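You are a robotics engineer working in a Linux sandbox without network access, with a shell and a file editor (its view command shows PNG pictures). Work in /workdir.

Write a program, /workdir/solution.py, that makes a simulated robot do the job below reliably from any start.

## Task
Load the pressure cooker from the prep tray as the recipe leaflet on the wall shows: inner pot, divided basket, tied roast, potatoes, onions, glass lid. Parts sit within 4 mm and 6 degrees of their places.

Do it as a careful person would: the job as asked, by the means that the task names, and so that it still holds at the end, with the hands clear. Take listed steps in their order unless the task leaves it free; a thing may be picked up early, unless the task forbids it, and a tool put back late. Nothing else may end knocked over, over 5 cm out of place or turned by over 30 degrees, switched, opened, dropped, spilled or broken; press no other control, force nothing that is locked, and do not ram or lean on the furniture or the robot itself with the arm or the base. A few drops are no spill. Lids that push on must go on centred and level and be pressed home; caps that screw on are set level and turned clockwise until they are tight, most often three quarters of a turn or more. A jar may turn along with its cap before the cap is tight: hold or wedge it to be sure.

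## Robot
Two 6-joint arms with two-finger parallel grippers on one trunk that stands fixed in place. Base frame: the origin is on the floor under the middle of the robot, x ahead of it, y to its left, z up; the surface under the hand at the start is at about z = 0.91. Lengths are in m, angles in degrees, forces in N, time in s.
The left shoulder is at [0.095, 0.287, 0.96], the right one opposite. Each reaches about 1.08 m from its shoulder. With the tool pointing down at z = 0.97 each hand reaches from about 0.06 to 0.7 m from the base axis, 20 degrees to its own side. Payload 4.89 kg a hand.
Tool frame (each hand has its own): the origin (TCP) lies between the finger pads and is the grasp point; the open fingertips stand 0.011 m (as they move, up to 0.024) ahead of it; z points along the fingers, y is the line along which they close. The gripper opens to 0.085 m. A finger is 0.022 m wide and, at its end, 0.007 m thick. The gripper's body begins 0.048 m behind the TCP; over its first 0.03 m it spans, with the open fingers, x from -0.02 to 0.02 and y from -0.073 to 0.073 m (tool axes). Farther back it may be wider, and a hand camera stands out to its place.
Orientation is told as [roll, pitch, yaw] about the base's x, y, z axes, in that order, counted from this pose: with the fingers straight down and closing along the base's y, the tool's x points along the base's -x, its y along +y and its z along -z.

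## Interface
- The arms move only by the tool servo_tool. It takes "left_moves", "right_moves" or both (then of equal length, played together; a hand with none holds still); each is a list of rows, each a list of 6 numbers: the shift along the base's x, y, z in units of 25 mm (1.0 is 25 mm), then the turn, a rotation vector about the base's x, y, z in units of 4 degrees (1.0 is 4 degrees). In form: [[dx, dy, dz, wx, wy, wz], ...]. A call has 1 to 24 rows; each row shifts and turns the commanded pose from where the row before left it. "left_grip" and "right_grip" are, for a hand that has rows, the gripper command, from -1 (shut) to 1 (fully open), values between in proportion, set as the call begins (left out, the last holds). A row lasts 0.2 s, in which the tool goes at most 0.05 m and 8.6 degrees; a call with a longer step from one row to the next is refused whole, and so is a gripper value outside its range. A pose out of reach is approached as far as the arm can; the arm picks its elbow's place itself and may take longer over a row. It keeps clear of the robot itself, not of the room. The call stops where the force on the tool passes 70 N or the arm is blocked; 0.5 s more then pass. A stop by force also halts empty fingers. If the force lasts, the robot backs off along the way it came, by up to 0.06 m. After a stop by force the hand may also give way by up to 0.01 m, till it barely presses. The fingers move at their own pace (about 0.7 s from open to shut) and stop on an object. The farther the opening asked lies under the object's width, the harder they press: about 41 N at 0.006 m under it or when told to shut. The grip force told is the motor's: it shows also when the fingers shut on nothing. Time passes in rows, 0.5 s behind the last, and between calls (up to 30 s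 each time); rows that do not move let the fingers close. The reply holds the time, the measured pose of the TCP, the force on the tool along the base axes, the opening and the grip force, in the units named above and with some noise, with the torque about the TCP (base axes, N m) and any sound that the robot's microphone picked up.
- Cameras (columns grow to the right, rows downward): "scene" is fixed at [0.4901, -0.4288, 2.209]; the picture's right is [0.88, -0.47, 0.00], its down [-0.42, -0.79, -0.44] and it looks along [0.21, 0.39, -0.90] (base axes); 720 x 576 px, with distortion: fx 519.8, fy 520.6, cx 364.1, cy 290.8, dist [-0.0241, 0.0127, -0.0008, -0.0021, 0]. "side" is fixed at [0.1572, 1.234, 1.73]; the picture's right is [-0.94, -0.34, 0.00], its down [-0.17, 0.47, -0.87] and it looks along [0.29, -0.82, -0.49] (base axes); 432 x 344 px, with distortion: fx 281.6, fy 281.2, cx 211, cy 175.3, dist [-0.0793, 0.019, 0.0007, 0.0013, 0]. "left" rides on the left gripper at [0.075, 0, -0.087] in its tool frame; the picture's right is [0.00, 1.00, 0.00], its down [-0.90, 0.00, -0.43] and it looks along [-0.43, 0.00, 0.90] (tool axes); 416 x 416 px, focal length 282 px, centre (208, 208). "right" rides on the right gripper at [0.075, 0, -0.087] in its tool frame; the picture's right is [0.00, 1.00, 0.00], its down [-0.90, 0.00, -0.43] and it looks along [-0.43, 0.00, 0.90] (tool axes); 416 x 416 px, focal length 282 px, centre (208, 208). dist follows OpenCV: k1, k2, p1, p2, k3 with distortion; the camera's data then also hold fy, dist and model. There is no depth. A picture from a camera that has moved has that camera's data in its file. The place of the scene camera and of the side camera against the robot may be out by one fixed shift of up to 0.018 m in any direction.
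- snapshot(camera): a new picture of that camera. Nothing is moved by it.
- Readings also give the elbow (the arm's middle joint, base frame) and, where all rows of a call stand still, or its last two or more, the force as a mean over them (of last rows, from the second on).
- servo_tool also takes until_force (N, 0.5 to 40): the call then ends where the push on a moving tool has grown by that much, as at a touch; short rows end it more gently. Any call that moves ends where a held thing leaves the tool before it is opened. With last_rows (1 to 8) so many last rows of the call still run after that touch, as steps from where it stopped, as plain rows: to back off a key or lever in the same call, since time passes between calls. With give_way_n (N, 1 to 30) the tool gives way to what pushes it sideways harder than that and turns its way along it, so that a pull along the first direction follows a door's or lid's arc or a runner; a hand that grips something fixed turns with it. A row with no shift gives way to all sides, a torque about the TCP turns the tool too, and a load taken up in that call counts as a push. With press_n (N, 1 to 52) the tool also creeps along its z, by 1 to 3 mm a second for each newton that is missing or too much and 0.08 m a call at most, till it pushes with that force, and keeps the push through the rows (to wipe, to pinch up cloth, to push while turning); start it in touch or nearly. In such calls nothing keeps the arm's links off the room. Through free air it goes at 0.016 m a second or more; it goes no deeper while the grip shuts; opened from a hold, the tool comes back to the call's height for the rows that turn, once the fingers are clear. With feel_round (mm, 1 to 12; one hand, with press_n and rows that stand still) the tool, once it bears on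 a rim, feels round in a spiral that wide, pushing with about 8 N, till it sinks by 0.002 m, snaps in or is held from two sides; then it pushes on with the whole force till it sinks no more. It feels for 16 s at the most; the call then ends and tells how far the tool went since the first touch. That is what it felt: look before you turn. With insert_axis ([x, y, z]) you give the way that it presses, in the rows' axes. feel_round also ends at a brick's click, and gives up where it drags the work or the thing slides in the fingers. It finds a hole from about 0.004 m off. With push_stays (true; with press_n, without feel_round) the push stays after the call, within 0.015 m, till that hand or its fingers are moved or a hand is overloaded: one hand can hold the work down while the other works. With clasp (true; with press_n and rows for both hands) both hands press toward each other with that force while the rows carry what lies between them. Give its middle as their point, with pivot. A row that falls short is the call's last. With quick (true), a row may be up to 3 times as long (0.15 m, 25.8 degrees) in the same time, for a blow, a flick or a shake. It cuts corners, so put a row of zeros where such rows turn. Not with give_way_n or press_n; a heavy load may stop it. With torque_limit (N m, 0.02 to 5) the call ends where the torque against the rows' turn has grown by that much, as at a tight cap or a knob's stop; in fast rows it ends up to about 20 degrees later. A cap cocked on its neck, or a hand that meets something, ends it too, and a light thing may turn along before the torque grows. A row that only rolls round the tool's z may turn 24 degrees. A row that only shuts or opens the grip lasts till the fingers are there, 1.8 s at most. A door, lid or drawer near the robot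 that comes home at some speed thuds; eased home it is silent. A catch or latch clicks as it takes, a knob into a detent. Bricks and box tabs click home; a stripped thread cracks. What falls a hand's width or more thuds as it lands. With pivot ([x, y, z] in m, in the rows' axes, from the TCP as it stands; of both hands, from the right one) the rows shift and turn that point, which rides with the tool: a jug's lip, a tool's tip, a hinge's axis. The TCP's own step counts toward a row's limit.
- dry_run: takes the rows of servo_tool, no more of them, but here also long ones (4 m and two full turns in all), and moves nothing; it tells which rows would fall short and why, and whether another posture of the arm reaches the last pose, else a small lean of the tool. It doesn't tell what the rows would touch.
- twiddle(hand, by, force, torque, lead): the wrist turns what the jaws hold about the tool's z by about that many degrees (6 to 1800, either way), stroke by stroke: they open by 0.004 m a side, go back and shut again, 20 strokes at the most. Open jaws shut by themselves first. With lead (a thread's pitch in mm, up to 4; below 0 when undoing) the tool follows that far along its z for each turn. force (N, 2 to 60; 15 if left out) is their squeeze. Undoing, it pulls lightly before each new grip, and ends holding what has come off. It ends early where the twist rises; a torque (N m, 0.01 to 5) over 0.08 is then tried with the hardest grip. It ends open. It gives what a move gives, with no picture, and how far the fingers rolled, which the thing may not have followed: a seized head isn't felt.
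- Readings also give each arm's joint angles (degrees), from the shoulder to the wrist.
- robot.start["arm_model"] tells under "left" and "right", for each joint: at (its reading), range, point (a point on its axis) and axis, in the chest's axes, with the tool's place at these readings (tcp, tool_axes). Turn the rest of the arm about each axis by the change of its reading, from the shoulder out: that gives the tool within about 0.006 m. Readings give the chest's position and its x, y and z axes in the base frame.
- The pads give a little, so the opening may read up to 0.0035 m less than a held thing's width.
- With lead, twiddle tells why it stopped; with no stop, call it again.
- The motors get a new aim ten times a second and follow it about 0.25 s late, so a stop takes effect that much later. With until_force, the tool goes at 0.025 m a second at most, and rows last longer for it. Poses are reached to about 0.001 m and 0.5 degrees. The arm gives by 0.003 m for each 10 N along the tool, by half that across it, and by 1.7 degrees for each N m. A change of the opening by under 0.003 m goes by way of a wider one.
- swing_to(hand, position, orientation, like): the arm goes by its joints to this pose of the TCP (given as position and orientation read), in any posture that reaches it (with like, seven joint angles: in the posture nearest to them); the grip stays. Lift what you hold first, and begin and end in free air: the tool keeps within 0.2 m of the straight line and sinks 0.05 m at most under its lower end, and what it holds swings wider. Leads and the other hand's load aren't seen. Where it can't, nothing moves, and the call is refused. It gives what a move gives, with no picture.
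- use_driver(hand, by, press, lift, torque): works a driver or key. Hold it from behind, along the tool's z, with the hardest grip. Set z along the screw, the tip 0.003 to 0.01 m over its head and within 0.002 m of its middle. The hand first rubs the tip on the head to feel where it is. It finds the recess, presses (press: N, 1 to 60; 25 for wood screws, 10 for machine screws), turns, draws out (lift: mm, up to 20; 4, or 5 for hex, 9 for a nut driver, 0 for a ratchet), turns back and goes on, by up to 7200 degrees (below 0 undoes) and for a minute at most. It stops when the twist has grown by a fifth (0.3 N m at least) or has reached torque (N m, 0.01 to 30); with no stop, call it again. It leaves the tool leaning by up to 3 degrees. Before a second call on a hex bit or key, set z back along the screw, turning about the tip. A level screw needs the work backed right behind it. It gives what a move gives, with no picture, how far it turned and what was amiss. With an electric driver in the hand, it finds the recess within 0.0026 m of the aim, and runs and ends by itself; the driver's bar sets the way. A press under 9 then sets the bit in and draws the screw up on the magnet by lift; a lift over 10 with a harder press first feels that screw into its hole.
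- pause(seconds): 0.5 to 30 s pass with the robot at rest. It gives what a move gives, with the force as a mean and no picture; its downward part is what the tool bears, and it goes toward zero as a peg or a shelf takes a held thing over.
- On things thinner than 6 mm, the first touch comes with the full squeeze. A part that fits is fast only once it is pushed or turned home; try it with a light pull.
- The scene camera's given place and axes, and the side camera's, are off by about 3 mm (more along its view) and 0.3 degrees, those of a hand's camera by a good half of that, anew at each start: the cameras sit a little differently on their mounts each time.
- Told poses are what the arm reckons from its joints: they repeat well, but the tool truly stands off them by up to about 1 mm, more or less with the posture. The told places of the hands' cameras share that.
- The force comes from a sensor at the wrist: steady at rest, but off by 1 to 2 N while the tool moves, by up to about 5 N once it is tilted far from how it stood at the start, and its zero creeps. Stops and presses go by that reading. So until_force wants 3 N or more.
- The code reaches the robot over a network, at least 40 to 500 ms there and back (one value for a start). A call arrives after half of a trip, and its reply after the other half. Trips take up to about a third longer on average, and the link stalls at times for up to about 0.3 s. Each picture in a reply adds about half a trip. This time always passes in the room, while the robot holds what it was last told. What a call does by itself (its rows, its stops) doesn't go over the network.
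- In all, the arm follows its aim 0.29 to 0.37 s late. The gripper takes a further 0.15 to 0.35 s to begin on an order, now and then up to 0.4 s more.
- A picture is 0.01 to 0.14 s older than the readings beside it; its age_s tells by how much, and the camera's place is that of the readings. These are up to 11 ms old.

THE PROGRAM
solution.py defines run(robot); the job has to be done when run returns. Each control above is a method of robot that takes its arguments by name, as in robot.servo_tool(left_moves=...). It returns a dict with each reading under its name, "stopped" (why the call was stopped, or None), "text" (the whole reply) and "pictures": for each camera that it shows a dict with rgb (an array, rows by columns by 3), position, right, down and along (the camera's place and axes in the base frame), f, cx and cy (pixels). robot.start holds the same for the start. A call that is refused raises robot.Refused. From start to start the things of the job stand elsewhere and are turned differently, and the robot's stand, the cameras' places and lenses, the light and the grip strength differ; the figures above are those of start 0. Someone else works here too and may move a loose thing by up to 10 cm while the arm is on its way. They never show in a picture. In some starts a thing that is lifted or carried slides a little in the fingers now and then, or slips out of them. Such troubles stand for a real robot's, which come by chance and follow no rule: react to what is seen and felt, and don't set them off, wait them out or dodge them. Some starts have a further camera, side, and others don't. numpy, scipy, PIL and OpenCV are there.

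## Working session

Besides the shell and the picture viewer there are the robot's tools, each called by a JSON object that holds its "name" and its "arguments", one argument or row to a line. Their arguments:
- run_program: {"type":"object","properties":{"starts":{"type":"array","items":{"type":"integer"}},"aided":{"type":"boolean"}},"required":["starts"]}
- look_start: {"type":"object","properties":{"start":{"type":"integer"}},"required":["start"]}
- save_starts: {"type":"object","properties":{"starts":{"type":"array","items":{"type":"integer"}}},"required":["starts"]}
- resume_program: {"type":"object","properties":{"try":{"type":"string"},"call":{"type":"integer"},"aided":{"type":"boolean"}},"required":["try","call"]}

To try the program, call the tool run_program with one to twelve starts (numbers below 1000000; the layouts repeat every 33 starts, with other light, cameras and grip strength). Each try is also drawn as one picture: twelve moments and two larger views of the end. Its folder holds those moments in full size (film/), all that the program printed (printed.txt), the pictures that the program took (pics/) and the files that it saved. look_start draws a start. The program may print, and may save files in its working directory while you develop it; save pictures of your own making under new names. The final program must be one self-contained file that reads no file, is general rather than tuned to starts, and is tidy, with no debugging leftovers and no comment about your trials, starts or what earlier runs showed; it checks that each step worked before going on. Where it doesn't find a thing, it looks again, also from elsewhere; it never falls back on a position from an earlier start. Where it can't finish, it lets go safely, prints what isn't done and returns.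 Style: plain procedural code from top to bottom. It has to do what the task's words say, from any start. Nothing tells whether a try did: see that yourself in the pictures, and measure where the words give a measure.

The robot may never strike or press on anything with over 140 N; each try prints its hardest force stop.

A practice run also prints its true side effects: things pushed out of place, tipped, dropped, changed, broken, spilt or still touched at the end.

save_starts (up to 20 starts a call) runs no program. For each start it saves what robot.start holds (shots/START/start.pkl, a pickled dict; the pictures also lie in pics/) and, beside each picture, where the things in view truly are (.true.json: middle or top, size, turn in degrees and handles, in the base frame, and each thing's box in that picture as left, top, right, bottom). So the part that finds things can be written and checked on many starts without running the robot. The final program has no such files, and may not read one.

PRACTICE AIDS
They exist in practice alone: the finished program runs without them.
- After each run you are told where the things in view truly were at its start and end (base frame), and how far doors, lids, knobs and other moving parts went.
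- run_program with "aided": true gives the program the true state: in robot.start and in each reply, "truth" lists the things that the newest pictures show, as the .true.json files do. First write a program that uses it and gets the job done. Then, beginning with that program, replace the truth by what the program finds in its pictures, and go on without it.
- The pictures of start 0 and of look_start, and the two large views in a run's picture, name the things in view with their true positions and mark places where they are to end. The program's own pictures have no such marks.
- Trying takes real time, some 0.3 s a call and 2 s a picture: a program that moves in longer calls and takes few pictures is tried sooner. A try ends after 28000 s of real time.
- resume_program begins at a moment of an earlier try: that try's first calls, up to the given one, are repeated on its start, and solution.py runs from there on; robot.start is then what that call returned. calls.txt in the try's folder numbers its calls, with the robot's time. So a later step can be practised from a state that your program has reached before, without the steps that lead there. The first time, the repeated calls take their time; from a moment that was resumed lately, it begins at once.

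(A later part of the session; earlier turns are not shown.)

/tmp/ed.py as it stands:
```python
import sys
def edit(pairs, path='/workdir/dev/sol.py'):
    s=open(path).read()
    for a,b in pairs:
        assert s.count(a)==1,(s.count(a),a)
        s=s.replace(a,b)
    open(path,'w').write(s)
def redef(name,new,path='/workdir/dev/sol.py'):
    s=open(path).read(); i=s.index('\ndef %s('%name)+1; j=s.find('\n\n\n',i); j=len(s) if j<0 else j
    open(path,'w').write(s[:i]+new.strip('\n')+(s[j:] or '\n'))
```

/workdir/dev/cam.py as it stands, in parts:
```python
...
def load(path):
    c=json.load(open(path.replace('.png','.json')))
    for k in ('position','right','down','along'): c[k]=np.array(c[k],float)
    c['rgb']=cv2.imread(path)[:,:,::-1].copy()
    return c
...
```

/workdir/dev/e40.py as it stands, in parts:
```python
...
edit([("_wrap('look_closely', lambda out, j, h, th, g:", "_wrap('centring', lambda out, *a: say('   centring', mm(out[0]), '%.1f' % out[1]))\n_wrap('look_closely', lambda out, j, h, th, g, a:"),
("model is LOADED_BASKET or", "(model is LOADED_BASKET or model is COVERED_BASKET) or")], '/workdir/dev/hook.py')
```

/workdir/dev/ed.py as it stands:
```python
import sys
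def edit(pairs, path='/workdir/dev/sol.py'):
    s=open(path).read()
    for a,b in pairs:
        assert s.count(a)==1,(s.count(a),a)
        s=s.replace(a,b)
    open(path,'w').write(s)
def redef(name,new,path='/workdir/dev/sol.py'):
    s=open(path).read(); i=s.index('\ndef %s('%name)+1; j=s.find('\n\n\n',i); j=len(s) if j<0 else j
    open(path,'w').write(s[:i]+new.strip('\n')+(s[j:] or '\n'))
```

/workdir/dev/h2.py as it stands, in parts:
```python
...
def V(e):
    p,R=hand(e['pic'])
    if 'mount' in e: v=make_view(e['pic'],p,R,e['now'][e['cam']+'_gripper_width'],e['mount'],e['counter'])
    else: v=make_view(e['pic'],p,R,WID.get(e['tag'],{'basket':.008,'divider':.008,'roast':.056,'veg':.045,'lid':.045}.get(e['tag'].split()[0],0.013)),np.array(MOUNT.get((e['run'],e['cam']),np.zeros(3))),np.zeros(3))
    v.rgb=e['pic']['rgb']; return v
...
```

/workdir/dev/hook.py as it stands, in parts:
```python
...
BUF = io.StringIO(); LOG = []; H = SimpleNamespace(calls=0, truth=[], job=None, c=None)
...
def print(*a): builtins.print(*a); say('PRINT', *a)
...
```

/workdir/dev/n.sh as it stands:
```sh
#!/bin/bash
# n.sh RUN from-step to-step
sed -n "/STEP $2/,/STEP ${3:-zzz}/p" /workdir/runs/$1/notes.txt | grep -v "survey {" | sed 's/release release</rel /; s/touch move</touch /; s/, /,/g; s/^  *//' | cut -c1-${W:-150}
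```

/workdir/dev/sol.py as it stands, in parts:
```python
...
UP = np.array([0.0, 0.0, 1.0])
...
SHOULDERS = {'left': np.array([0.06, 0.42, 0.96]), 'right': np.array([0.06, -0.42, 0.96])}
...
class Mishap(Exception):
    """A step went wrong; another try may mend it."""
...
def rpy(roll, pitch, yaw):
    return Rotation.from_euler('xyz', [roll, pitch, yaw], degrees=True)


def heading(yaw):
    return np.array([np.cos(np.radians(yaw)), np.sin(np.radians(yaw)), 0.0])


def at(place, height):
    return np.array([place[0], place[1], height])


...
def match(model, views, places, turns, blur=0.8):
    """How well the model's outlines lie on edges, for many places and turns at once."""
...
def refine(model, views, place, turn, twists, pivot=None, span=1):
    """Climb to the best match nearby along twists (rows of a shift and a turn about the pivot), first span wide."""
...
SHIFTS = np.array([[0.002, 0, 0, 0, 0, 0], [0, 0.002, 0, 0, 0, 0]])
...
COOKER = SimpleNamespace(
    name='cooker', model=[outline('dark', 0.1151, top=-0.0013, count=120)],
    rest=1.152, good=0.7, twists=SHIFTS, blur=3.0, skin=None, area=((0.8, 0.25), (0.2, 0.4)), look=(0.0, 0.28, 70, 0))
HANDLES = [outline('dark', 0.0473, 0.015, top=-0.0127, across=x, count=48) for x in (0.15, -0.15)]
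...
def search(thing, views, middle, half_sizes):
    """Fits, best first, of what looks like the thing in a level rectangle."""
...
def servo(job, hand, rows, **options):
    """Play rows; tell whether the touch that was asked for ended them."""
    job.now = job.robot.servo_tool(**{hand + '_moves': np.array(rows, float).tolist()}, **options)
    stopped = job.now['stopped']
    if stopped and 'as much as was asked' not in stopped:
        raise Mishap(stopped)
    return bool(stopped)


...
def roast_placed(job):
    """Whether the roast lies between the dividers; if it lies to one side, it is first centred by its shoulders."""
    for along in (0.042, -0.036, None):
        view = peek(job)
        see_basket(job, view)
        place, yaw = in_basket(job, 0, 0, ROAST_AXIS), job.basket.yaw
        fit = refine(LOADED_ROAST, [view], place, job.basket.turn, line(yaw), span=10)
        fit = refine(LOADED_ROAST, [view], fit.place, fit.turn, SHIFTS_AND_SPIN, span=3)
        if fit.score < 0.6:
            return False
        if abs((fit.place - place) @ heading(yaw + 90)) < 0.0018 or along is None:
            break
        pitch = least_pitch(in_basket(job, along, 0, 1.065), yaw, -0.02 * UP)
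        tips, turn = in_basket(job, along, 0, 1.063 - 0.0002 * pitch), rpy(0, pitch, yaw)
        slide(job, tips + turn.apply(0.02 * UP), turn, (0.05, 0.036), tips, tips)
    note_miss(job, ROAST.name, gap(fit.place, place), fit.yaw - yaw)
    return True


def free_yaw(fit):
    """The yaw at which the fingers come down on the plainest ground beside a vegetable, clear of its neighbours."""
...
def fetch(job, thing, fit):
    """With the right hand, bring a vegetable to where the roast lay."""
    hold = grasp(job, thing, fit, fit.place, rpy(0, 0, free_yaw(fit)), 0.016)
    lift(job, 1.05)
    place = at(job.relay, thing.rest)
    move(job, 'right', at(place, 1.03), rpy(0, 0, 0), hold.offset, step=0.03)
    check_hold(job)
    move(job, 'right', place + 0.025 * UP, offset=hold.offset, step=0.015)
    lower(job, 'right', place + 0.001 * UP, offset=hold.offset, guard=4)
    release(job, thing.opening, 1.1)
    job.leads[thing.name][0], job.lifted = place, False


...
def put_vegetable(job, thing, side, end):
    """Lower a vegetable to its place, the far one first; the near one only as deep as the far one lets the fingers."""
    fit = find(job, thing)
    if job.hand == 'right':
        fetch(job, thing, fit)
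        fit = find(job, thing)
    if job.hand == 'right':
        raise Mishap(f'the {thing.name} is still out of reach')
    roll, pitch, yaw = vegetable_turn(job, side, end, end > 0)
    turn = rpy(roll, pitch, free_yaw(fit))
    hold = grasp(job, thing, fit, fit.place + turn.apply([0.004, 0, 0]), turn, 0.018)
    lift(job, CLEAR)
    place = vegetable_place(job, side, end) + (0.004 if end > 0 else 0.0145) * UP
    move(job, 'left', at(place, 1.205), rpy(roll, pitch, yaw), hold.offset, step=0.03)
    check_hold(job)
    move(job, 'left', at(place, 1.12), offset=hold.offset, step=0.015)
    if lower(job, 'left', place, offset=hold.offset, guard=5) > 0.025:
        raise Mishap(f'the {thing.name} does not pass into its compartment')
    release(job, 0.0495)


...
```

```bash
cd /workdir/dev && cat > t1.py <<'E'
from h2 import *
import glob
out=[]
for d in sorted(glob.glob('/workdir/runs/04[02]_*')+glob.glob('/workdir/runs/037_*')):
    L=pickle.load(open(d+'/log.pkl','rb'))
    es=[e for e in L if 'find_cooker' in e['tag']][-1:]+[e for e in L if e['tag'].startswith('photo<look_at<look_at_cooker<pot_placed')][:1]
    r=[]
    for e in es:
        v=V(e); c=[x for x in e['truth'] if x['name']=='pressure cooker'][0]
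        if not r: fit=refine(COOKER.model,[v],at(np.array(c['centre']),1.152),rpy(0,0,0),SHIFTS,span=3)
        yaws=np.arange(-45,45,0.25); turns=Rotation.from_rotvec(np.outer(yaws+90,UP),degrees=True)
        s=match(HANDLES,[v],np.tile(fit.place,(len(yaws),1)),turns,1.3)
        r+=[yaws[s.argmax()],round(s.max(),2)]
    keys={x['name']:x['centre'] for e in L for x in e['truth'] if 'key' in x['name']}
    ky=np.degrees(np.arctan2(*(np.array(keys['minus key'])-keys['plus key'])[:2]*[-1,1]))
    print(d.split('/')[-1],c['yaw']+90,round(ky,1),r,((fit.place-c['centre'])[:2]*1000).round(1))
E
python3 t1.py
```

```text
037_start10 -2.0 -2.0 [np.float64(-2.0), np.float64(0.97), np.float64(-2.25), np.float64(0.84)] [0.5 0.6]
037_start15 -2.0 -2.0 [np.float64(-2.0), np.float64(0.99), np.float64(-2.0), np.float64(0.87)] [0.4 0.5]
037_start16 -2.0 -2.0 [np.float64(-1.5), np.float64(0.87), np.float64(-2.0), np.float64(0.81)] [ 0.1 -0.6]
037_start17 -2.0 -2.0 [np.float64(-2.0), np.float64(1.07), np.float64(-2.0), np.float64(0.96)] [ 1.5 -1.7]
037_start18 -2.0 -2.0 [np.float64(-2.25), np.float64(0.98), np.float64(-2.0), np.float64(0.99)] [ 0.7 -1.4]
037_start19 -2.0 -2.0 [np.float64(-2.0), np.float64(1.0), np.float64(-2.0), np.float64(0.96)] [-0.3 -0.3]
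037_start20 -2.0 -2.0 [np.float64(-2.0), np.float64(1.01), np.float64(-1.75), np.float64(0.87)] [-0.1 -0.6]
037_start22 -2.0 -2.0 [np.float64(-2.25), np.float64(1.01), np.float64(-2.25), np.float64(0.87)] [ 0.5 -0.3]
037_start25 -2.0 -2.0 [np.float64(-3.25), np.float64(0.79), np.float64(-2.25), np.float64(0.78)] [-0.9 -0.3]
037_start26 -2.0 -2.0 [np.float64(-2.0), np.float64(1.1), np.float64(-2.0), np.float64(0.93)] [ 0.4 -1. ]
037_start27 -2.0 -2.0 [np.float64(-2.0), np.float64(1.06), np.float64(-2.0), np.float64(0.93)] [ 0.6 -0.7]
037_start75 -2.0 -2.0 [np.float64(-2.0), np.float64(1.0), np.float64(-2.0), np.float64(0.87)] [-0.6 -0.4]
040_start10 -2.0 -2.0 [np.float64(-2.25), np.float64(0.96), np.float64(-2.25), np.float64(0.82)] [0.3 0.6]
040_start26 -2.0 -2.0 [np.float64(-2.0), np.float64(1.07), np.float64(-2.0), np.float64(0.95)] [ 0.6 -0.9]
040_start28 -2.0 -2.0 [np.float64(-2.0), np.float64(0.91), np.float64(-2.0), np.float64(0.82)] [-0.5 -1. ]
040_start29 -2.0 -2.0 [np.float64(-2.25), np.float64(0.94), np.float64(-2.0), np.float64(0.86)] [ 0.7 -0.6]
040_start31 -2.0 -2.0 [np.float64(-2.0), np.float64(1.04), np.float64(-2.0), np.float64(0.94)] [-0.1 -0.9]
040_start32 -2.0 -2.0 [np.float64(-2.25), np.float64(0.86), np.float64(-2.5), np.float64(0.8)] [ 0.1 -1.7]
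040_start49 -2.0 -2.0 [np.float64(-2.5), np.float64(0.92), np.float64(-2.25), np.float64(0.88)] [-0.1 -0.7]
040_start52 -2.0 -2.0 [np.float64(-2.0), np.float64(1.03), np.float64(-2.0), np.float64(0.94)] [-0.1 -0.7]
042_start100 -2.0 -2.0 [np.float64(-2.0), np.float64(0.94), np.float64(-2.0), np.float64(0.83)] [ 0.4 -0.7]
042_start103 -2.0 -2.0 [np.float64(-1.5), np.float64(1.06), np.float64(-1.25), np.float64(0.97)] [-0.4  0.3]
042_start107 -2.0 -2.0 [np.float64(-2.0), np.float64(0.84), np.float64(-2.0), np.float64(0.87)] [0.  0.4]
042_start111 -2.0 -2.0 [np.float64(-2.0), np.float64(0.81), np.float64(-1.75), np.float64(0.75)] [-1.  -1.5]
042_start113 -2.0 -2.0 [np.float64(-2.5), np.float64(0.8), np.float64(-2.5), np.float64(0.78)] [-0.3  0.4]
042_start120 -2.0 -2.0 [np.float64(-2.25), np.float64(0.91), np.float64(-2.25), np.float64(0.91)] [ 0.1 -1.5]
042_start19 -2.0 -2.0 [np.float64(-1.75), np.float64(1.01), np.float64(-1.75), np.float64(0.9)] [ 0.  -0.3]
042_start22 -2.0 -2.0 [np.float64(-2.0), np.float64(1.01), np.float64(-2.25), np.float64(0.86)] [ 0.3 -0.3]
042_start32 -2.0 -2.0 [np.float64(-2.25), np.float64(0.9), np.float64(-2.5), np.float64(0.79)] [ 0. -2.]
042_start80 -2.0 -2.0 [np.float64(-3.0), np.float64(0.82), np.float64(-2.75), np.float64(0.86)] [0.3 0.4]
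```

```bash
cd /workdir && sed -n 176,190p runs/042_start113/calls.txt | cut -c1-120; python3 - <<'E'
import sys,pickle; sys.path.insert(0,'dev')
from ed import *
edit([("""    \"\"\"Whether the roast lies between the dividers; if it lies to one side, it is first centred by its shoulders.\"\"\"""",
"""    \"\"\"Whether the roast lies between the dividers; if it is aside or askew, it is first centred by its shoulders.\"\"\""""),
("""        if abs((fit.place - place) @ heading(yaw + 90)) < 0.0018 or along is None:""",
"""        if abs((fit.place - place) @ heading(yaw + 90)) < 0.0018 and abs(fit.yaw - yaw) < 3.2 or along is None:""")])
L=pickle.load(open('runs/042_start113/log.pkl','rb')); e=[e for e in L if e['cam']=='left'][-1]
s=open('dev/sol.py').read().replace('abs(fit.yaw - yaw) < 3.2','abs(fit.yaw - yaw) < 1.0')+open('dev/hook.py').read()+'''
def _run(robot):
    job = SimpleNamespace(robot=robot, now=robot.pause(seconds=0.5), hand='left', hold=None, surveys=0, leads={}, flaws={}, relay=None, lid_sunk=None,
        mounts={'left': np.array(%s)}, counter={'left': np.array(%s)})
    job.turns = {hand: rpy(*job.now[hand + '_orientation']) for hand in SHOULDERS}; H.job = job
    job.cooker = job.pot = np.array([0.815, 0.11, 1.152]); job.yaw = -2.5
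    job.basket = SimpleNamespace(place=at(job.cooker, 1.0), turn=rpy(0, 0, -5), yaw=-5)
    roast_placed(job)
    builtins.print(BUF.getvalue())
''' % (list(map(float,e['mount'])), list(map(float,e['counter'])))
open('solution.py','w').write(s)
E
```

```text
176 454.3 s servo_tool
177 454.6 s snapshot
178 458.4 s servo_tool
179 459.9 s servo_tool
180 462.4 s servo_tool
181 464.3 s servo_tool
182 465.6 s servo_tool
183 467.2 s servo_tool
184 470.3 s servo_tool
185 470.6 s snapshot
186 473.0 s servo_tool
187 478.8 s servo_tool
188 484.5 s servo_tool
189 486.4 s servo_tool
190 488.9 s servo_tool
```

{"name": "resume_program", "arguments": {
  "try": "042_start113",
  "call": 181,
  "aided": true
}}

```text
start 113: the program ran to its end; ended at 536 s after 38 calls; force stops 0; side effects: none; picture: runs/043_start113/film.png
truly, at the start (base frame, m): inner pot middle [0.53, 0.465, 0.992], turned -82.0 degrees; roasting basket middle [0.499, 0.156, 0.979], turned 73.0 degrees; basket divider middle [0.515, -0.045, 0.955], turned -90.0 degrees; basket divider middle [0.515, -0.09, 0.955], turned -90.0 degrees; tied roast middle [0.515, -0.163, 0.942], turned 2.0 degrees; red potato middle [0.47, -0.247, 0.935], turned -90.0 degrees; white onion middle [0.56, -0.247, 0.936], turned -90.0 degrees; red potato middle [0.555, -0.42, 0.931], turned 157.0 degrees; white onion middle [0.56, -0.315, 0.936], turned -20.0 degrees; glass lid middle [0.804, 0.406, 0.935], turned -90.0 degrees; minus key middle [0.66, 0.159, 1.068], slid to -0.0 (shut 0.0, open 0.002); plus key middle [0.657, 0.071, 1.068], slid to -0.0 (shut 0.0, open 0.002); rice key middle [0.66, 0.151, 1.022], slid to -0.0 (shut 0.0, open 0.002); meat key middle [0.658, 0.115, 1.022],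 slid to -0.0 (shut 0.0, open 0.002); steam key middle [0.657, 0.079, 1.022], slid to -0.0 (shut 0.0, open 0.002); sear key middle [0.66, 0.151, 0.993], slid to -0.0 (shut 0.0, open 0.002)
truly, at the end (base frame, m): inner pot middle [0.815, 0.109, 1.078], turned -94.0 degrees; roasting basket middle [0.814, 0.109, 1.065], turned 85.0 degrees; basket divider middle [0.814, 0.074, 1.055], turned -95.0 degrees; basket divider middle [0.818, 0.143, 1.055], turned -95.0 degrees; tied roast middle [0.813, 0.109, 1.042], turned -5.0 degrees; red potato middle [0.47, -0.247, 0.935], turned -90.0 degrees; white onion middle [0.56, -0.247, 0.936], turned -90.0 degrees; red potato middle [0.555, -0.42, 0.931], turned 157.0 degrees; white onion middle [0.56, -0.315, 0.936], turned -20.0 degrees; glass lid middle [0.804, 0.406, 0.935], turned -90.0 degrees; pressure cooker middle [0.815, 0.11, 1.031], turned -92.0 degrees; cancel key middle [0.659, 0.141, 0.961], slid to -0.0 (shut 0.0, open 0.002); start key middle [0.657, 0.089, 0.961], slid to -0.0 (shut 0.0, open 0.002); cooker cord middle [1.081, -0.023, 0.918]
truly, parts that move: minus key slides from 0 (shut) to 2 (open) mm: -0 at the start, -0 to -0 on the way, -0 at the end; plus key slides from 0 (shut) to 2 (open) mm: -0 at the start, -0 to -0 on the way, -0 at the end; rice key slides from 0 (shut) to 2 (open) mm: -0 at the start, -0 to -0 on the way, -0 at the end; meat key slides from 0 (shut) to 2 (open) mm: -0 at the start, -0 to -0 on the way, -0 at the end; steam key slides from 0 (shut) to 2 (open) mm: -0 at the start, -0 to -0 on the way, -0 at the end; sear key slides from 0 (shut) to 2 (open) mm: -0 at the start, -0 to -0 on the way, -0 at the end; box front inner flap turns from 0 (shut) to 150 (open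) degrees: -0 at the start, -0 to -0 on the way, -0 at the end; box near outer flap turns from 0 (shut) to 150 (open) degrees: 6.4 at the start, 6.4 to 6.4 on the way, 6.4 at the end
   #6 see_basket<roast_placed basket score 0.85 err [0.1,0.7,0.0] yaw 0.4 TRUE [-1.0,-1.0,1065.0] y85 t0
   #6 roast_placed roast score 0.74 err [0.4,0.8,0.0] yaw 3.4 TRUE [-2.0,-1.0,1042.0] y-8 t0
   #6 roast_placed roast score 0.88 err [0.3,0.9,0.0] yaw 0.7 TRUE [-2.0,-1.0,1042.0] y-8 t0
   #14 release release<slide<roast_placed t490 p[38.8,-3.4,1085.2] o[-0.3, -6.1, -4.5] F[0.9, 0.5, 4.6] w0.0364 g1 
   #22 see_basket<roast_placed basket score 0.86 err [0.1,0.0,0.0] yaw 0.3 TRUE [-1.0,-1.0,1065.0] y85 t0
   #22 roast_placed roast score 0.76 err [-0.1,-1.9,0.0] yaw 2.3 TRUE [-2.0,1.0,1042.0] y-7 t0
   #22 roast_placed roast score 0.91 err [0.3,1.2,0.0] yaw -1.0 TRUE [-2.0,1.0,1042.0] y-7 t0
   #30 release release<slide<roast_placed t521 p[-36.8,2.0,1084.1] o[-0.3, 0.2, -4.8] F[0.0, 0.0, 3.3] w0.0364 g1 
   #38 see_basket<roast_placed basket score 0.94 err [0.3,0.0,0.0] yaw 0.1 TRUE [-1.0,-1.0,1065.0] y85 t0
   #38 roast_placed roast score 0.92 err [0.4,0.1,0.0] yaw 0.1 TRUE [-2.0,-1.0,1042.0] y-5 t0
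   #38 roast_placed roast score 0.92 err [0.4,0.2,0.0] yaw 0.1 TRUE [-2.0,-1.0,1042.0] y-5 t0
```

```bash
cd /workdir && sed -i 's/abs(fit.yaw - yaw) < 3.2 or/abs(fit.yaw - yaw) < 2.6 or/' dev/sol.py && cp dev/sol.py solution.py; for s in 22 120 111; do echo == $s; W=170 dev/n.sh 042_start$s 'second onion' 'lid' | grep -v -E 'see_basket|yaw -?[0-9]+$' | head -14; done; echo; W=170 dev/n.sh 042_start111 'right divider' 'roast' | grep -v see_basket; echo; W=170 dev/n.sh 042_start100 'inner pot' 'basket' | grep -v see_basket
```

```text
== 22
#276 STEP second onion t724
#280 close left onion score 1.30 err [-1.0,0.1,3.0] TRUE [-262.0,-487.0,932.0] y101 t0
#283 grasp<put_vegetable onion score 1.24 last 1.18 err [-1.1,0.2,3.0] TRUE [-262.0,-487.0,932.0] y101 t0
#286 shut t745 p[-263.5,-486.9,953.9] o[-0.1,-13.1,-0.2] F[-0.1,0.6,0.6] w0.0435 g21 
#290 MISHAP move<put_vegetable stopped in row 6 (left hand): the held thing left the tool;  t760 p[-40.3,19.8,1224.4] o[-0.1,-13.4,101.8] F[-0.2,-0.4,-1.2] w0.0027 g2 
PRINT second onion: stopped in row 6 (left hand): the held thing left the tool; the commanded pose is now the measured one
#290 rel let_go t760 p[-40.3,19.8,1224.4] o[-0.1,-13.4,101.8] F[-0.2,-0.4,-1.2] w0.0027 g2 
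#298 veg onion score 0.82 rel [25.7,64.5] err [1.0,0.3,-1.0] TRUE [29.0,62.0,1036.0] y-19 t0
#298 veg onion score 0.70 rel [-21.9,58.0] err [0.2,-2.2,-1.0] TRUE [-18.0,60.0,1036.0] y124 t106
#302 touch lower<slide t793 p[-17.1,57.9,1070.5] o[0.0,-12.9,110.6] F[-0.2,-0.5,-0.8] w0.0451 g0 
#307 rel slide<vegetable_placed t801 p[-21.2,64.2,1065.3] o[0.0,-13.3,110.3] F[0.2,-0.2,-0.8] w0.0416 g20 
#316 veg onion score 0.86 rel [28.7,64.6] err [1.0,0.1,-1.0] TRUE [32.0,62.0,1036.0] y-18 t0
#316 veg onion score 0.73 rel [-25.6,63.7] err [-0.2,-1.5,0.0] TRUE [-21.0,65.0,1035.0] y134 t101
#324 rel slide<vegetable_placed t842 p[29.8,61.3,1065.8] o[0.0,-13.0,64.6] F[-0.1,0.3,0.1] w0.0408 g17 
== 120
#387 STEP second onion t887
#393 close right onion score 1.11 err [-0.6,0.3,-1.0] TRUE [-255.0,-357.0,936.0] y-90 t0
#396 grasp<fetch<put_vegetable onion score 1.12 last 1.14 err [-0.3,0.1,-1.0] TRUE [-255.0,-357.0,936.0] y-90 t0
#399 shut t913 p[-255.2,-357.0,951.2] o[-0.1,-0.2,-0.1] F[0.1,0.6,-0.6] w0.0455 g41 
#404 rel fetch<put_vegetable t924 p[-302.4,-270.1,952.2] o[0.2,-0.1,-0.2] F[-0.5,0.3,-1.1] w0.0455 g41 
#414 close left onion score 1.09 err [-0.9,-0.0,-1.0] TRUE [-302.0,-270.0,936.0] y-90 t0
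#417 grasp<put_vegetable onion score 1.06 last 1.09 err [-0.3,-0.2,-1.0] TRUE [-302.0,-270.0,936.0] y-90 t0
#420 shut t959 p[-302.4,-271.1,953.8] o[-0.1,-12.9,0.1] F[-1.0,-0.3,-0.3] w0.0455 g42 
#426 rel put_vegetable t978 p[-22.7,62.5,1068.2] o[0.4,-12.7,110.2] F[-1.1,0.1,-0.8] w0.0455 g41 
#435 veg onion score 0.80 rel [-23.1,63.8] err [0.6,-0.4,-1.0] TRUE [-21.0,63.0,1036.0] y20 t0
#435 veg onion score 0.80 rel [26.7,63.4] err [1.3,-1.4,-1.0] TRUE [28.0,61.0,1036.0] y127 t0
#444 rel slide<vegetable_placed t1018 p[-23.1,62.2,1065.7] o[-0.1,-12.9,110.1] F[-0.5,0.2,-0.6] w0.0419 g41 
#453 veg onion score 0.83 rel [28.6,62.9] err [1.0,-1.8,-1.0] TRUE [30.0,61.0,1036.0] y126 t0
#453 veg onion score 0.82 rel [-24.6,63.7] err [-0.0,-0.6,-1.0] TRUE [-22.0,63.0,1036.0] y20 t0
== 111
#408 STEP second onion t911
#412 close left onion score 1.09 err [-3.9,-0.4,3.0] TRUE [-247.0,-554.0,932.0] y63 t0
#415 grasp<put_vegetable onion score 1.01 last 0.95 err [-4.2,-0.4,3.0] TRUE [-247.0,-554.0,932.0] y63 t0
#418 shut t932 p[-251.6,-553.9,953.6] o[0.0,-13.0,0.0] F[-0.1,0.0,0.1] w0.0441 g34 
#420 MISHAP move<lift<put_vegetable stopped in row 12 (left hand): the held thing left the tool; t937 p[-251.3,-553.9,1140.0] o[-0.1,-13.0,0.1] F[-0.6,0.0,0.4] w0.0000 g2
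PRINT second onion: stopped in row 12 (left hand): the held thing left the tool; the commanded pose is now the measured one
#420 rel let_go t937 p[-251.3,-553.9,1140.0] o[-0.1,-13.0,0.1] F[-0.6,0.0,0.4] w0.0000 g27 
#429 veg onion score 0.88 rel [25.0,63.4] err [-0.4,-2.1,-1.0] TRUE [27.0,62.0,1036.0] y53 t0
PRINT second onion: not seen in its place
#433 close left onion score 1.06 err [-3.3,-0.8,3.0] TRUE [-247.0,-553.0,932.0] y63 t0
#436 grasp<put_vegetable onion score 0.95 last 0.90 err [-3.7,-0.6,3.0] TRUE [-247.0,-553.0,932.0] y63 t0
#439 shut t976 p[-250.7,-553.6,954.2] o[-0.1,-12.9,0.0] F[-0.4,0.0,0.5] w0.0441 g35 
#445 rel put_vegetable t998 p[-23.7,63.2,1068.2] o[0.2,-13.1,109.9] F[0.3,0.0,-0.2] w0.0441 g34 
#453 veg onion score 0.81 rel [25.5,62.5] err [-0.7,-2.4,-1.0] TRUE [27.0,62.0,1036.0] y53 t0

#220 STEP right divider t482
#223 close left divider score 1.28 err [-2.7,-0.9,0.0] yaw 0.5 TRUE [-300.0,-155.0,955.0] y-90 t0
#226 grasp<put_divider divider score 1.26 last 1.23 err [-2.7,-0.8,0.0] yaw 0.1 TRUE [-300.0,-155.0,955.0] y-90 t0
#229 shut t498 p[-302.7,-156.5,1002.9] o[-0.1,0.0,-0.2] F[-0.1,0.1,0.5] w0.0080 g35 
#230 MISHAP move<shift<lift stopped in row 6 (left hand): the held thing left the tool;  t500 p[-302.9,-156.6,1032.6] o[-0.1,0.1,0.3] F[-0.1,0.1,0.0] w0.0000 g26 
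PRINT right divider: stopped in row 6 (left hand): the held thing left the tool; the commanded pose is now the measured one
#230 rel let_go t500 p[-302.9,-156.6,1032.6] o[-0.1,0.1,0.3] F[-0.1,0.1,0.0] w0.0000 g26 
#238 divider_placed divider score 0.07 err [-7.3,-71.5,0.0] yaw 1.0 TRUE [2.0,34.0,1055.0] y-93 t0
PRINT right divider: not seen in its place
#241 close left divider score 1.28 err [-2.7,-0.5,0.0] yaw -0.2 TRUE [-301.0,-155.0,955.0] y-90 t0
#244 grasp<put_divider divider score 1.25 last 1.22 err [-2.7,-0.5,0.0] yaw -0.2 TRUE [-301.0,-155.0,955.0] y-90 t0
#247 shut t534 p[-303.2,-155.3,1003.0] o[0.0,0.1,-0.3] F[0.1,-0.1,0.2] w0.0080 g35 
#252 touch lower<put_divider t553 p[-3.5,-37.1,1107.7] o[0.0,-0.5,-2.2] F[0.1,-0.1,0.8] w0.0080 g35 
#253 touch lower<put_divider t555 p[-3.5,-37.3,1107.7] o[0.1,-0.5,-2.2] F[0.5,0.0,1.0] w0.0080 g35 
#254 rel put_divider t556 p[-3.5,-37.4,1108.5] o[-0.2,0.1,-2.2] F[0.1,0.0,-0.1] w0.0080 g35 
#262 divider_placed divider score 1.22 err [-1.3,-1.3,0.0] yaw -0.2 TRUE [-2.0,-36.0,1055.0] y-92 t0
#262 STEP roast t570

#17 STEP inner pot t55
#19 close left inner pot score 1.07 err [0.1,-1.1,-0.0] TRUE [-287.0,353.0,992.0] y-81 t0
#23 grasp<put_pot inner pot score 1.01 last 0.63 err [0.4,-0.9,-0.0] TRUE [-287.0,353.0,992.0] y-81 t0
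#26 shut t75 p[-396.1,351.5,1046.9] o[-11.3,0.3,90.3] F[0.2,-0.3,0.3] w0.0000 g17 
PRINT inner pot: the inner pot is not held as it should be
#26 rel let_go t75 p[-396.1,351.5,1046.9] o[-11.3,0.3,90.3] F[0.2,-0.3,0.3] w0.0000 g17 
#34 close left inner pot score 1.02 err [0.1,-1.4,-0.0] TRUE [-247.0,305.0,992.0] y-81 t0
#38 grasp<put_pot inner pot score 0.98 last 0.63 err [0.3,-1.0,-0.0] TRUE [-247.0,305.0,992.0] y-81 t0
#41 shut t105 p[-357.3,304.3,1048.2] o[-11.0,0.0,90.5] F[1.0,-0.2,0.8] w0.0095 g20 
#42 put_pot inner pot score 0.10 err [0.7,-0.6,-1.0] TRUE [-249.0,305.0,993.0] y-81 t0
PRINT inner pot: the pot has slid in the fingers as far as its lip
#46 touch lower<let_go t120 p[-356.3,304.2,1048.3] o[-11.9,0.0,90.0] F[0.3,-0.7,-5.8] w0.0109 g19 
#46 rel let_go t120 p[-356.3,304.2,1048.3] o[-11.9,0.0,90.0] F[0.3,-0.7,-5.8] w0.0109 g19 
#52 close left inner pot score 1.07 err [0.1,-0.9,-0.0] TRUE [-248.0,304.0,992.0] y-81 t0
#57 grasp<put_pot inner pot score 1.01 last 0.64 err [0.5,-0.8,-0.0] TRUE [-248.0,304.0,992.0] y-81 t0
#60 shut t149 p[-356.5,303.4,1048.3] o[-10.7,0.4,90.1] F[1.7,-0.4,1.0] w0.0095 g20 
#61 put_pot inner pot score 0.15 err [0.5,-0.2,-1.0] TRUE [-248.0,304.0,993.0] y-81 t0
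PRINT inner pot: the pot has slid in the fingers as far as its lip
#65 rel let_go t163 p[-358.0,303.0,1048.6] o[-11.6,0.2,90.1] F[-0.5,0.2,-6.1] w0.0109 g18 
#71 close left inner pot score 1.05 err [-0.0,-1.0,-0.0] TRUE [-249.0,304.0,992.0] y-81 t0
#76 grasp<put_pot inner pot score 0.99 last 0.63 err [0.4,-0.8,-0.0] TRUE [-249.0,304.0,992.0] y-81 t0
#79 shut t193 p[-358.2,302.9,1049.0] o[-10.8,0.2,90.0] F[0.5,0.4,0.4] w0.0095 g20 
#80 put_pot inner pot score 0.16 err [0.8,-0.7,-0.0] TRUE [-250.0,304.0,992.0] y-81 t0
#86 touch put_pot t224 p[-106.5,19.8,1174.4] o[-11.5,-0.1,79.0] F[3.0,-0.4,-6.9] w0.0101 g20 
#94 rel put_pot t237 p[-107.1,19.7,1179.3] o[-11.2,0.0,79.0] F[1.1,0.0,2.9] w0.0344 g0 
#100 pot_placed inner pot score 1.24 err [-0.4,-0.2,-0.0] TRUE [1.0,-2.0,1078.0] y-92 t0
#100 STEP basket t248
```

```bash
cd /workdir && cat > dev/t2.py <<'E'
import glob,re
for d in sorted(glob.glob('runs/04[02]_*')+glob.glob('runs/03[4-7]_*')):
    try: N=open(d+'/notes.txt').read().split('\n')
    except: continue
    step='';w0=None;out=[]
    for l in N:
        if 'STEP' in l: step=l.split('STEP ')[1].rsplit(' t',1)[0]
        m=re.search(r' w(0\.\d+) g(\d+)',l)
        if ' shut ' in l: w0=float(m[1]); g=m[2]; z0=float(re.search(r'p\[[^,]*,[^,]*,([^\]]*)',l)[1]); t0=int(re.search(r' t(\d+)',l)[1])
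        if 'left the tool' in l and 'MISHAP' in l:
            out.append('%s:OUT(%s dz%d dt%d w0 %.1f g%s)'%(step,l.split('MISHAP ')[1].split()[0],float(re.search(r'p\[[^,]*,[^,]*,([^\]]*)',l)[1])-z0,int(re.search(r' t(\d+) p',l)[1])-t0,w0*1e3,g))
        if 'not held as' in l: out.append(step+':NOTHELD')
        if ('release<put_vegetable' in l or 'release<fetch' in l) and abs(float(m[1])-w0)>0.0004: out.append('%s:w%.1f>%.1f g%s'%(step,w0*1e3,float(m[1])*1e3,g))
    if out: print(d[5:],'; '.join(out))
E
python3 dev/t2.py; ls runs | grep -cE '^(04[02]|03[4-7])_'; W=170 dev/n.sh 042_start120 'second onion' 'lid' | grep -v -E 'see_basket|yaw -?[0-9]+$' | tail -n +15
```

```text
034_start38 second potato:w44.4>43.5 g30; second onion:w44.8>44.0 g30
034_start45 second onion:w44.8>42.9 g26
034_start75 first onion:w44.9>44.4 g30
034_start80 second onion:w45.6>45.2 g40
037_start17 first potato:w44.8>43.5 g42; first onion:OUT(move<lift<put_vegetable dz117 dt4 w0 44.8 g41)
037_start18 first potato:w44.9>44.5 g42; first onion:w44.5>42.8 g42
037_start19 inner pot:NOTHELD; basket:OUT(move<lift<put_basket dz140 dt5 w0 7.9 g41); basket:OUT(move<put_basket dz278 dt12 w0 7.9 g40); left divider:OUT(move<shift<lift dz29 dt2 w0 7.9 g40); first potato:w44.9>44.4 g41; second onion:w43.1>41.6 g40; lid:OUT(move<shift<lift dz29 dt3 w0 44.9 g40); lid:OUT(move<shift<lift dz29 dt3 w0 44.9 g40)
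037_start20 second potato:w44.5>43.9 g43; second onion:w43.9>43.2 g42
037_start22 second potato:w44.8>44.3 g21
037_start25 first potato:w44.8>43.7 g42; second onion:w44.8>44.1 g42
037_start75 first potato:w44.9>44.0 g30; second potato:w44.9>43.1 g30
040_start26 second onion:OUT(move<shift<lift dz29 dt2 w0 43.9 g26)
040_start29 first potato:w45.0>44.3 g25
040_start32 inner pot:NOTHELD; basket:OUT(move<travel<let_go dz301 dt17 w0 8.0 g24); basket:OUT(move<travel<let_go dz314 dt14 w0 8.0 g24)
040_start52 basket:NOTHELD; right divider:OUT(move<shift<lift dz30 dt3 w0 8.0 g40)
042_start100 inner pot:NOTHELD
042_start111 right divider:OUT(move<shift<lift dz29 dt2 w0 8.0 g35); second onion:OUT(move<lift<put_vegetable dz186 dt5 w0 44.1 g34)
042_start120 second onion:OUT(set_grip<release<release dz117 dt133 w0 45.5 g42)
042_start19 first potato:w44.9>44.0 g41
042_start22 first potato:w44.8>44.3 g20; second onion:OUT(move<put_vegetable dz270 dt15 w0 43.5 g21)
042_start32 second potato:w42.8>42.3 g23; second onion:w43.5>41.7 g24
042_start80 first onion:w44.8>44.0 g39
40
#461 rel slide<vegetable_placed t1055 p[28.2,60.6,1069.5] o[-0.2,-12.8,64.3] F[2.1,-0.6,7.6] w0.0353 g8 
#469 veg onion score 0.87 rel [-24.3,63.9] err [0.9,-0.3,-1.0] TRUE [-23.0,63.0,1036.0] y20 t0
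#469 veg onion score 0.83 rel [28.5,65.1] err [1.7,-0.4,-1.0] TRUE [29.0,62.0,1036.0] y126 t0
#477 rel slide<vegetable_placed t1090 p[27.6,60.7,1069.6] o[-0.5,-13.2,64.7] F[1.7,0.0,8.7] w0.0356 g15 
#478 MISHAP set_grip<release<release stopped in row 1 (left hand): the held thing left the tool;  t1092 p[27.3,60.9,1071.2] o[-0.6,-13.2,64.8] F[-0.7,-1.1,-1.1] w0.0455 g
PRINT second onion: stopped in row 1 (left hand): the held thing left the tool; the commanded pose is now the measured one
#478 rel let_go t1092 p[27.3,60.9,1071.2] o[-0.6,-13.2,64.8] F[-0.7,-1.1,-1.1] w0.0455 g0 
#485 veg onion score 0.87 rel [28.4,66.2] err [1.4,-1.4,-1.0] TRUE [29.0,64.0,1036.0] y116 t0
#485 veg onion score 0.85 rel [-24.0,64.0] err [0.9,-0.4,-1.0] TRUE [-23.0,63.0,1036.0] y20 t0
#493 rel slide<vegetable_placed t1125 p[27.3,60.5,1070.2] o[-0.1,-13.0,64.8] F[2.1,0.7,8.8] w0.0344 g8 
#501 veg onion score 0.85 rel [-24.0,64.0] err [1.0,-0.7,-1.0] TRUE [-23.0,63.0,1036.0] y20 t0
#501 veg onion score 0.82 rel [27.4,65.8] err [1.5,-1.1,-1.0] TRUE [28.0,63.0,1036.0] y111 t0
#509 rel slide<vegetable_placed t1161 p[28.1,59.4,1065.7] o[-0.2,-13.0,64.6] F[-0.9,0.1,-1.0] w0.0403 g41 
#517 veg onion score 0.86 rel [-24.9,63.7] err [0.8,-0.6,-1.0] TRUE [-23.0,63.0,1036.0] y20 t0
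#517 veg onion score 0.83 rel [26.9,62.7] err [1.4,-1.3,-1.0] TRUE [28.0,60.0,1036.0] y113 t0
#517 STEP lid t1178
```

```bash
cd /workdir && python3 - <<'E'
import sys; sys.path.insert(0,'dev')
from ed import *
edit([("turn.apply([0.004, 0, 0]), turn, 0.018)","turn.apply([0.004, 0, 0]), turn, 0.015)"),
("(0.004 if end > 0 else 0.0145) * UP","(0.007 if end > 0 else 0.0175) * UP"),
("rpy(0, 0, free_yaw(fit)), 0.016)","rpy(0, 0, free_yaw(fit)), 0.013)"),
("""    stopped = job.now['stopped']
    if stopped and 'as much as was asked' not in stopped:
        raise Mishap(stopped)
    return bool(stopped)
""","""    stopped = job.now['stopped'] or ''
    touched, freed = 'as much as was asked' in stopped, 'left the tool' in stopped and hand + '_grip' in options
    if stopped and not touched and not freed:
        raise Mishap(stopped)
    return touched
""")])
import ast,re,collections
s=open('dev/sol.py').read(); t=ast.parse(s)
names=[n.name for n in t.body if isinstance(n,(ast.FunctionDef,ast.ClassDef))]+[x.id for n in t.body if isinstance(n,ast.Assign) for tg in n.targets for x in ast.walk(tg) if isinstance(x,ast.Name)]
loads=collections.Counter(x.id for x in ast.walk(t) if isinstance(x,ast.Name) and isinstance(x.ctx,ast.Load))
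print('unused globals',[n for n in names if not loads[n]])
for f in ast.walk(t):
    if isinstance(f,ast.FunctionDef):
        st={x.id for x in ast.walk(f) if isinstance(x,ast.Name) and isinstance(x.ctx,ast.Store)}|{a.arg for a in f.args.args}
        ld={x.id for x in ast.walk(f) if isinstance(x,ast.Name) and isinstance(x.ctx,ast.Load)}
        if st-ld-{'_'}: print(f.name,st-ld)
at=collections.Counter((x.attr,type(x.ctx).__name__) for x in ast.walk(t) if isinstance(x,ast.Attribute))
print('attrs only stored',[a for a,c in at if c=='Store' and not at[a,'Load']])
print(max(map(len,s.split('\n'))), re.findall(r'.*(?:truth|start \d|trial run|debug).*',s))
E
cp dev/sol.py solution.py; python3 -m pyflakes solution.py 2>&1 | head
```

```text
unused globals ['run']
attrs only stored []
120 []
python3.13: No module named pyflakes
```

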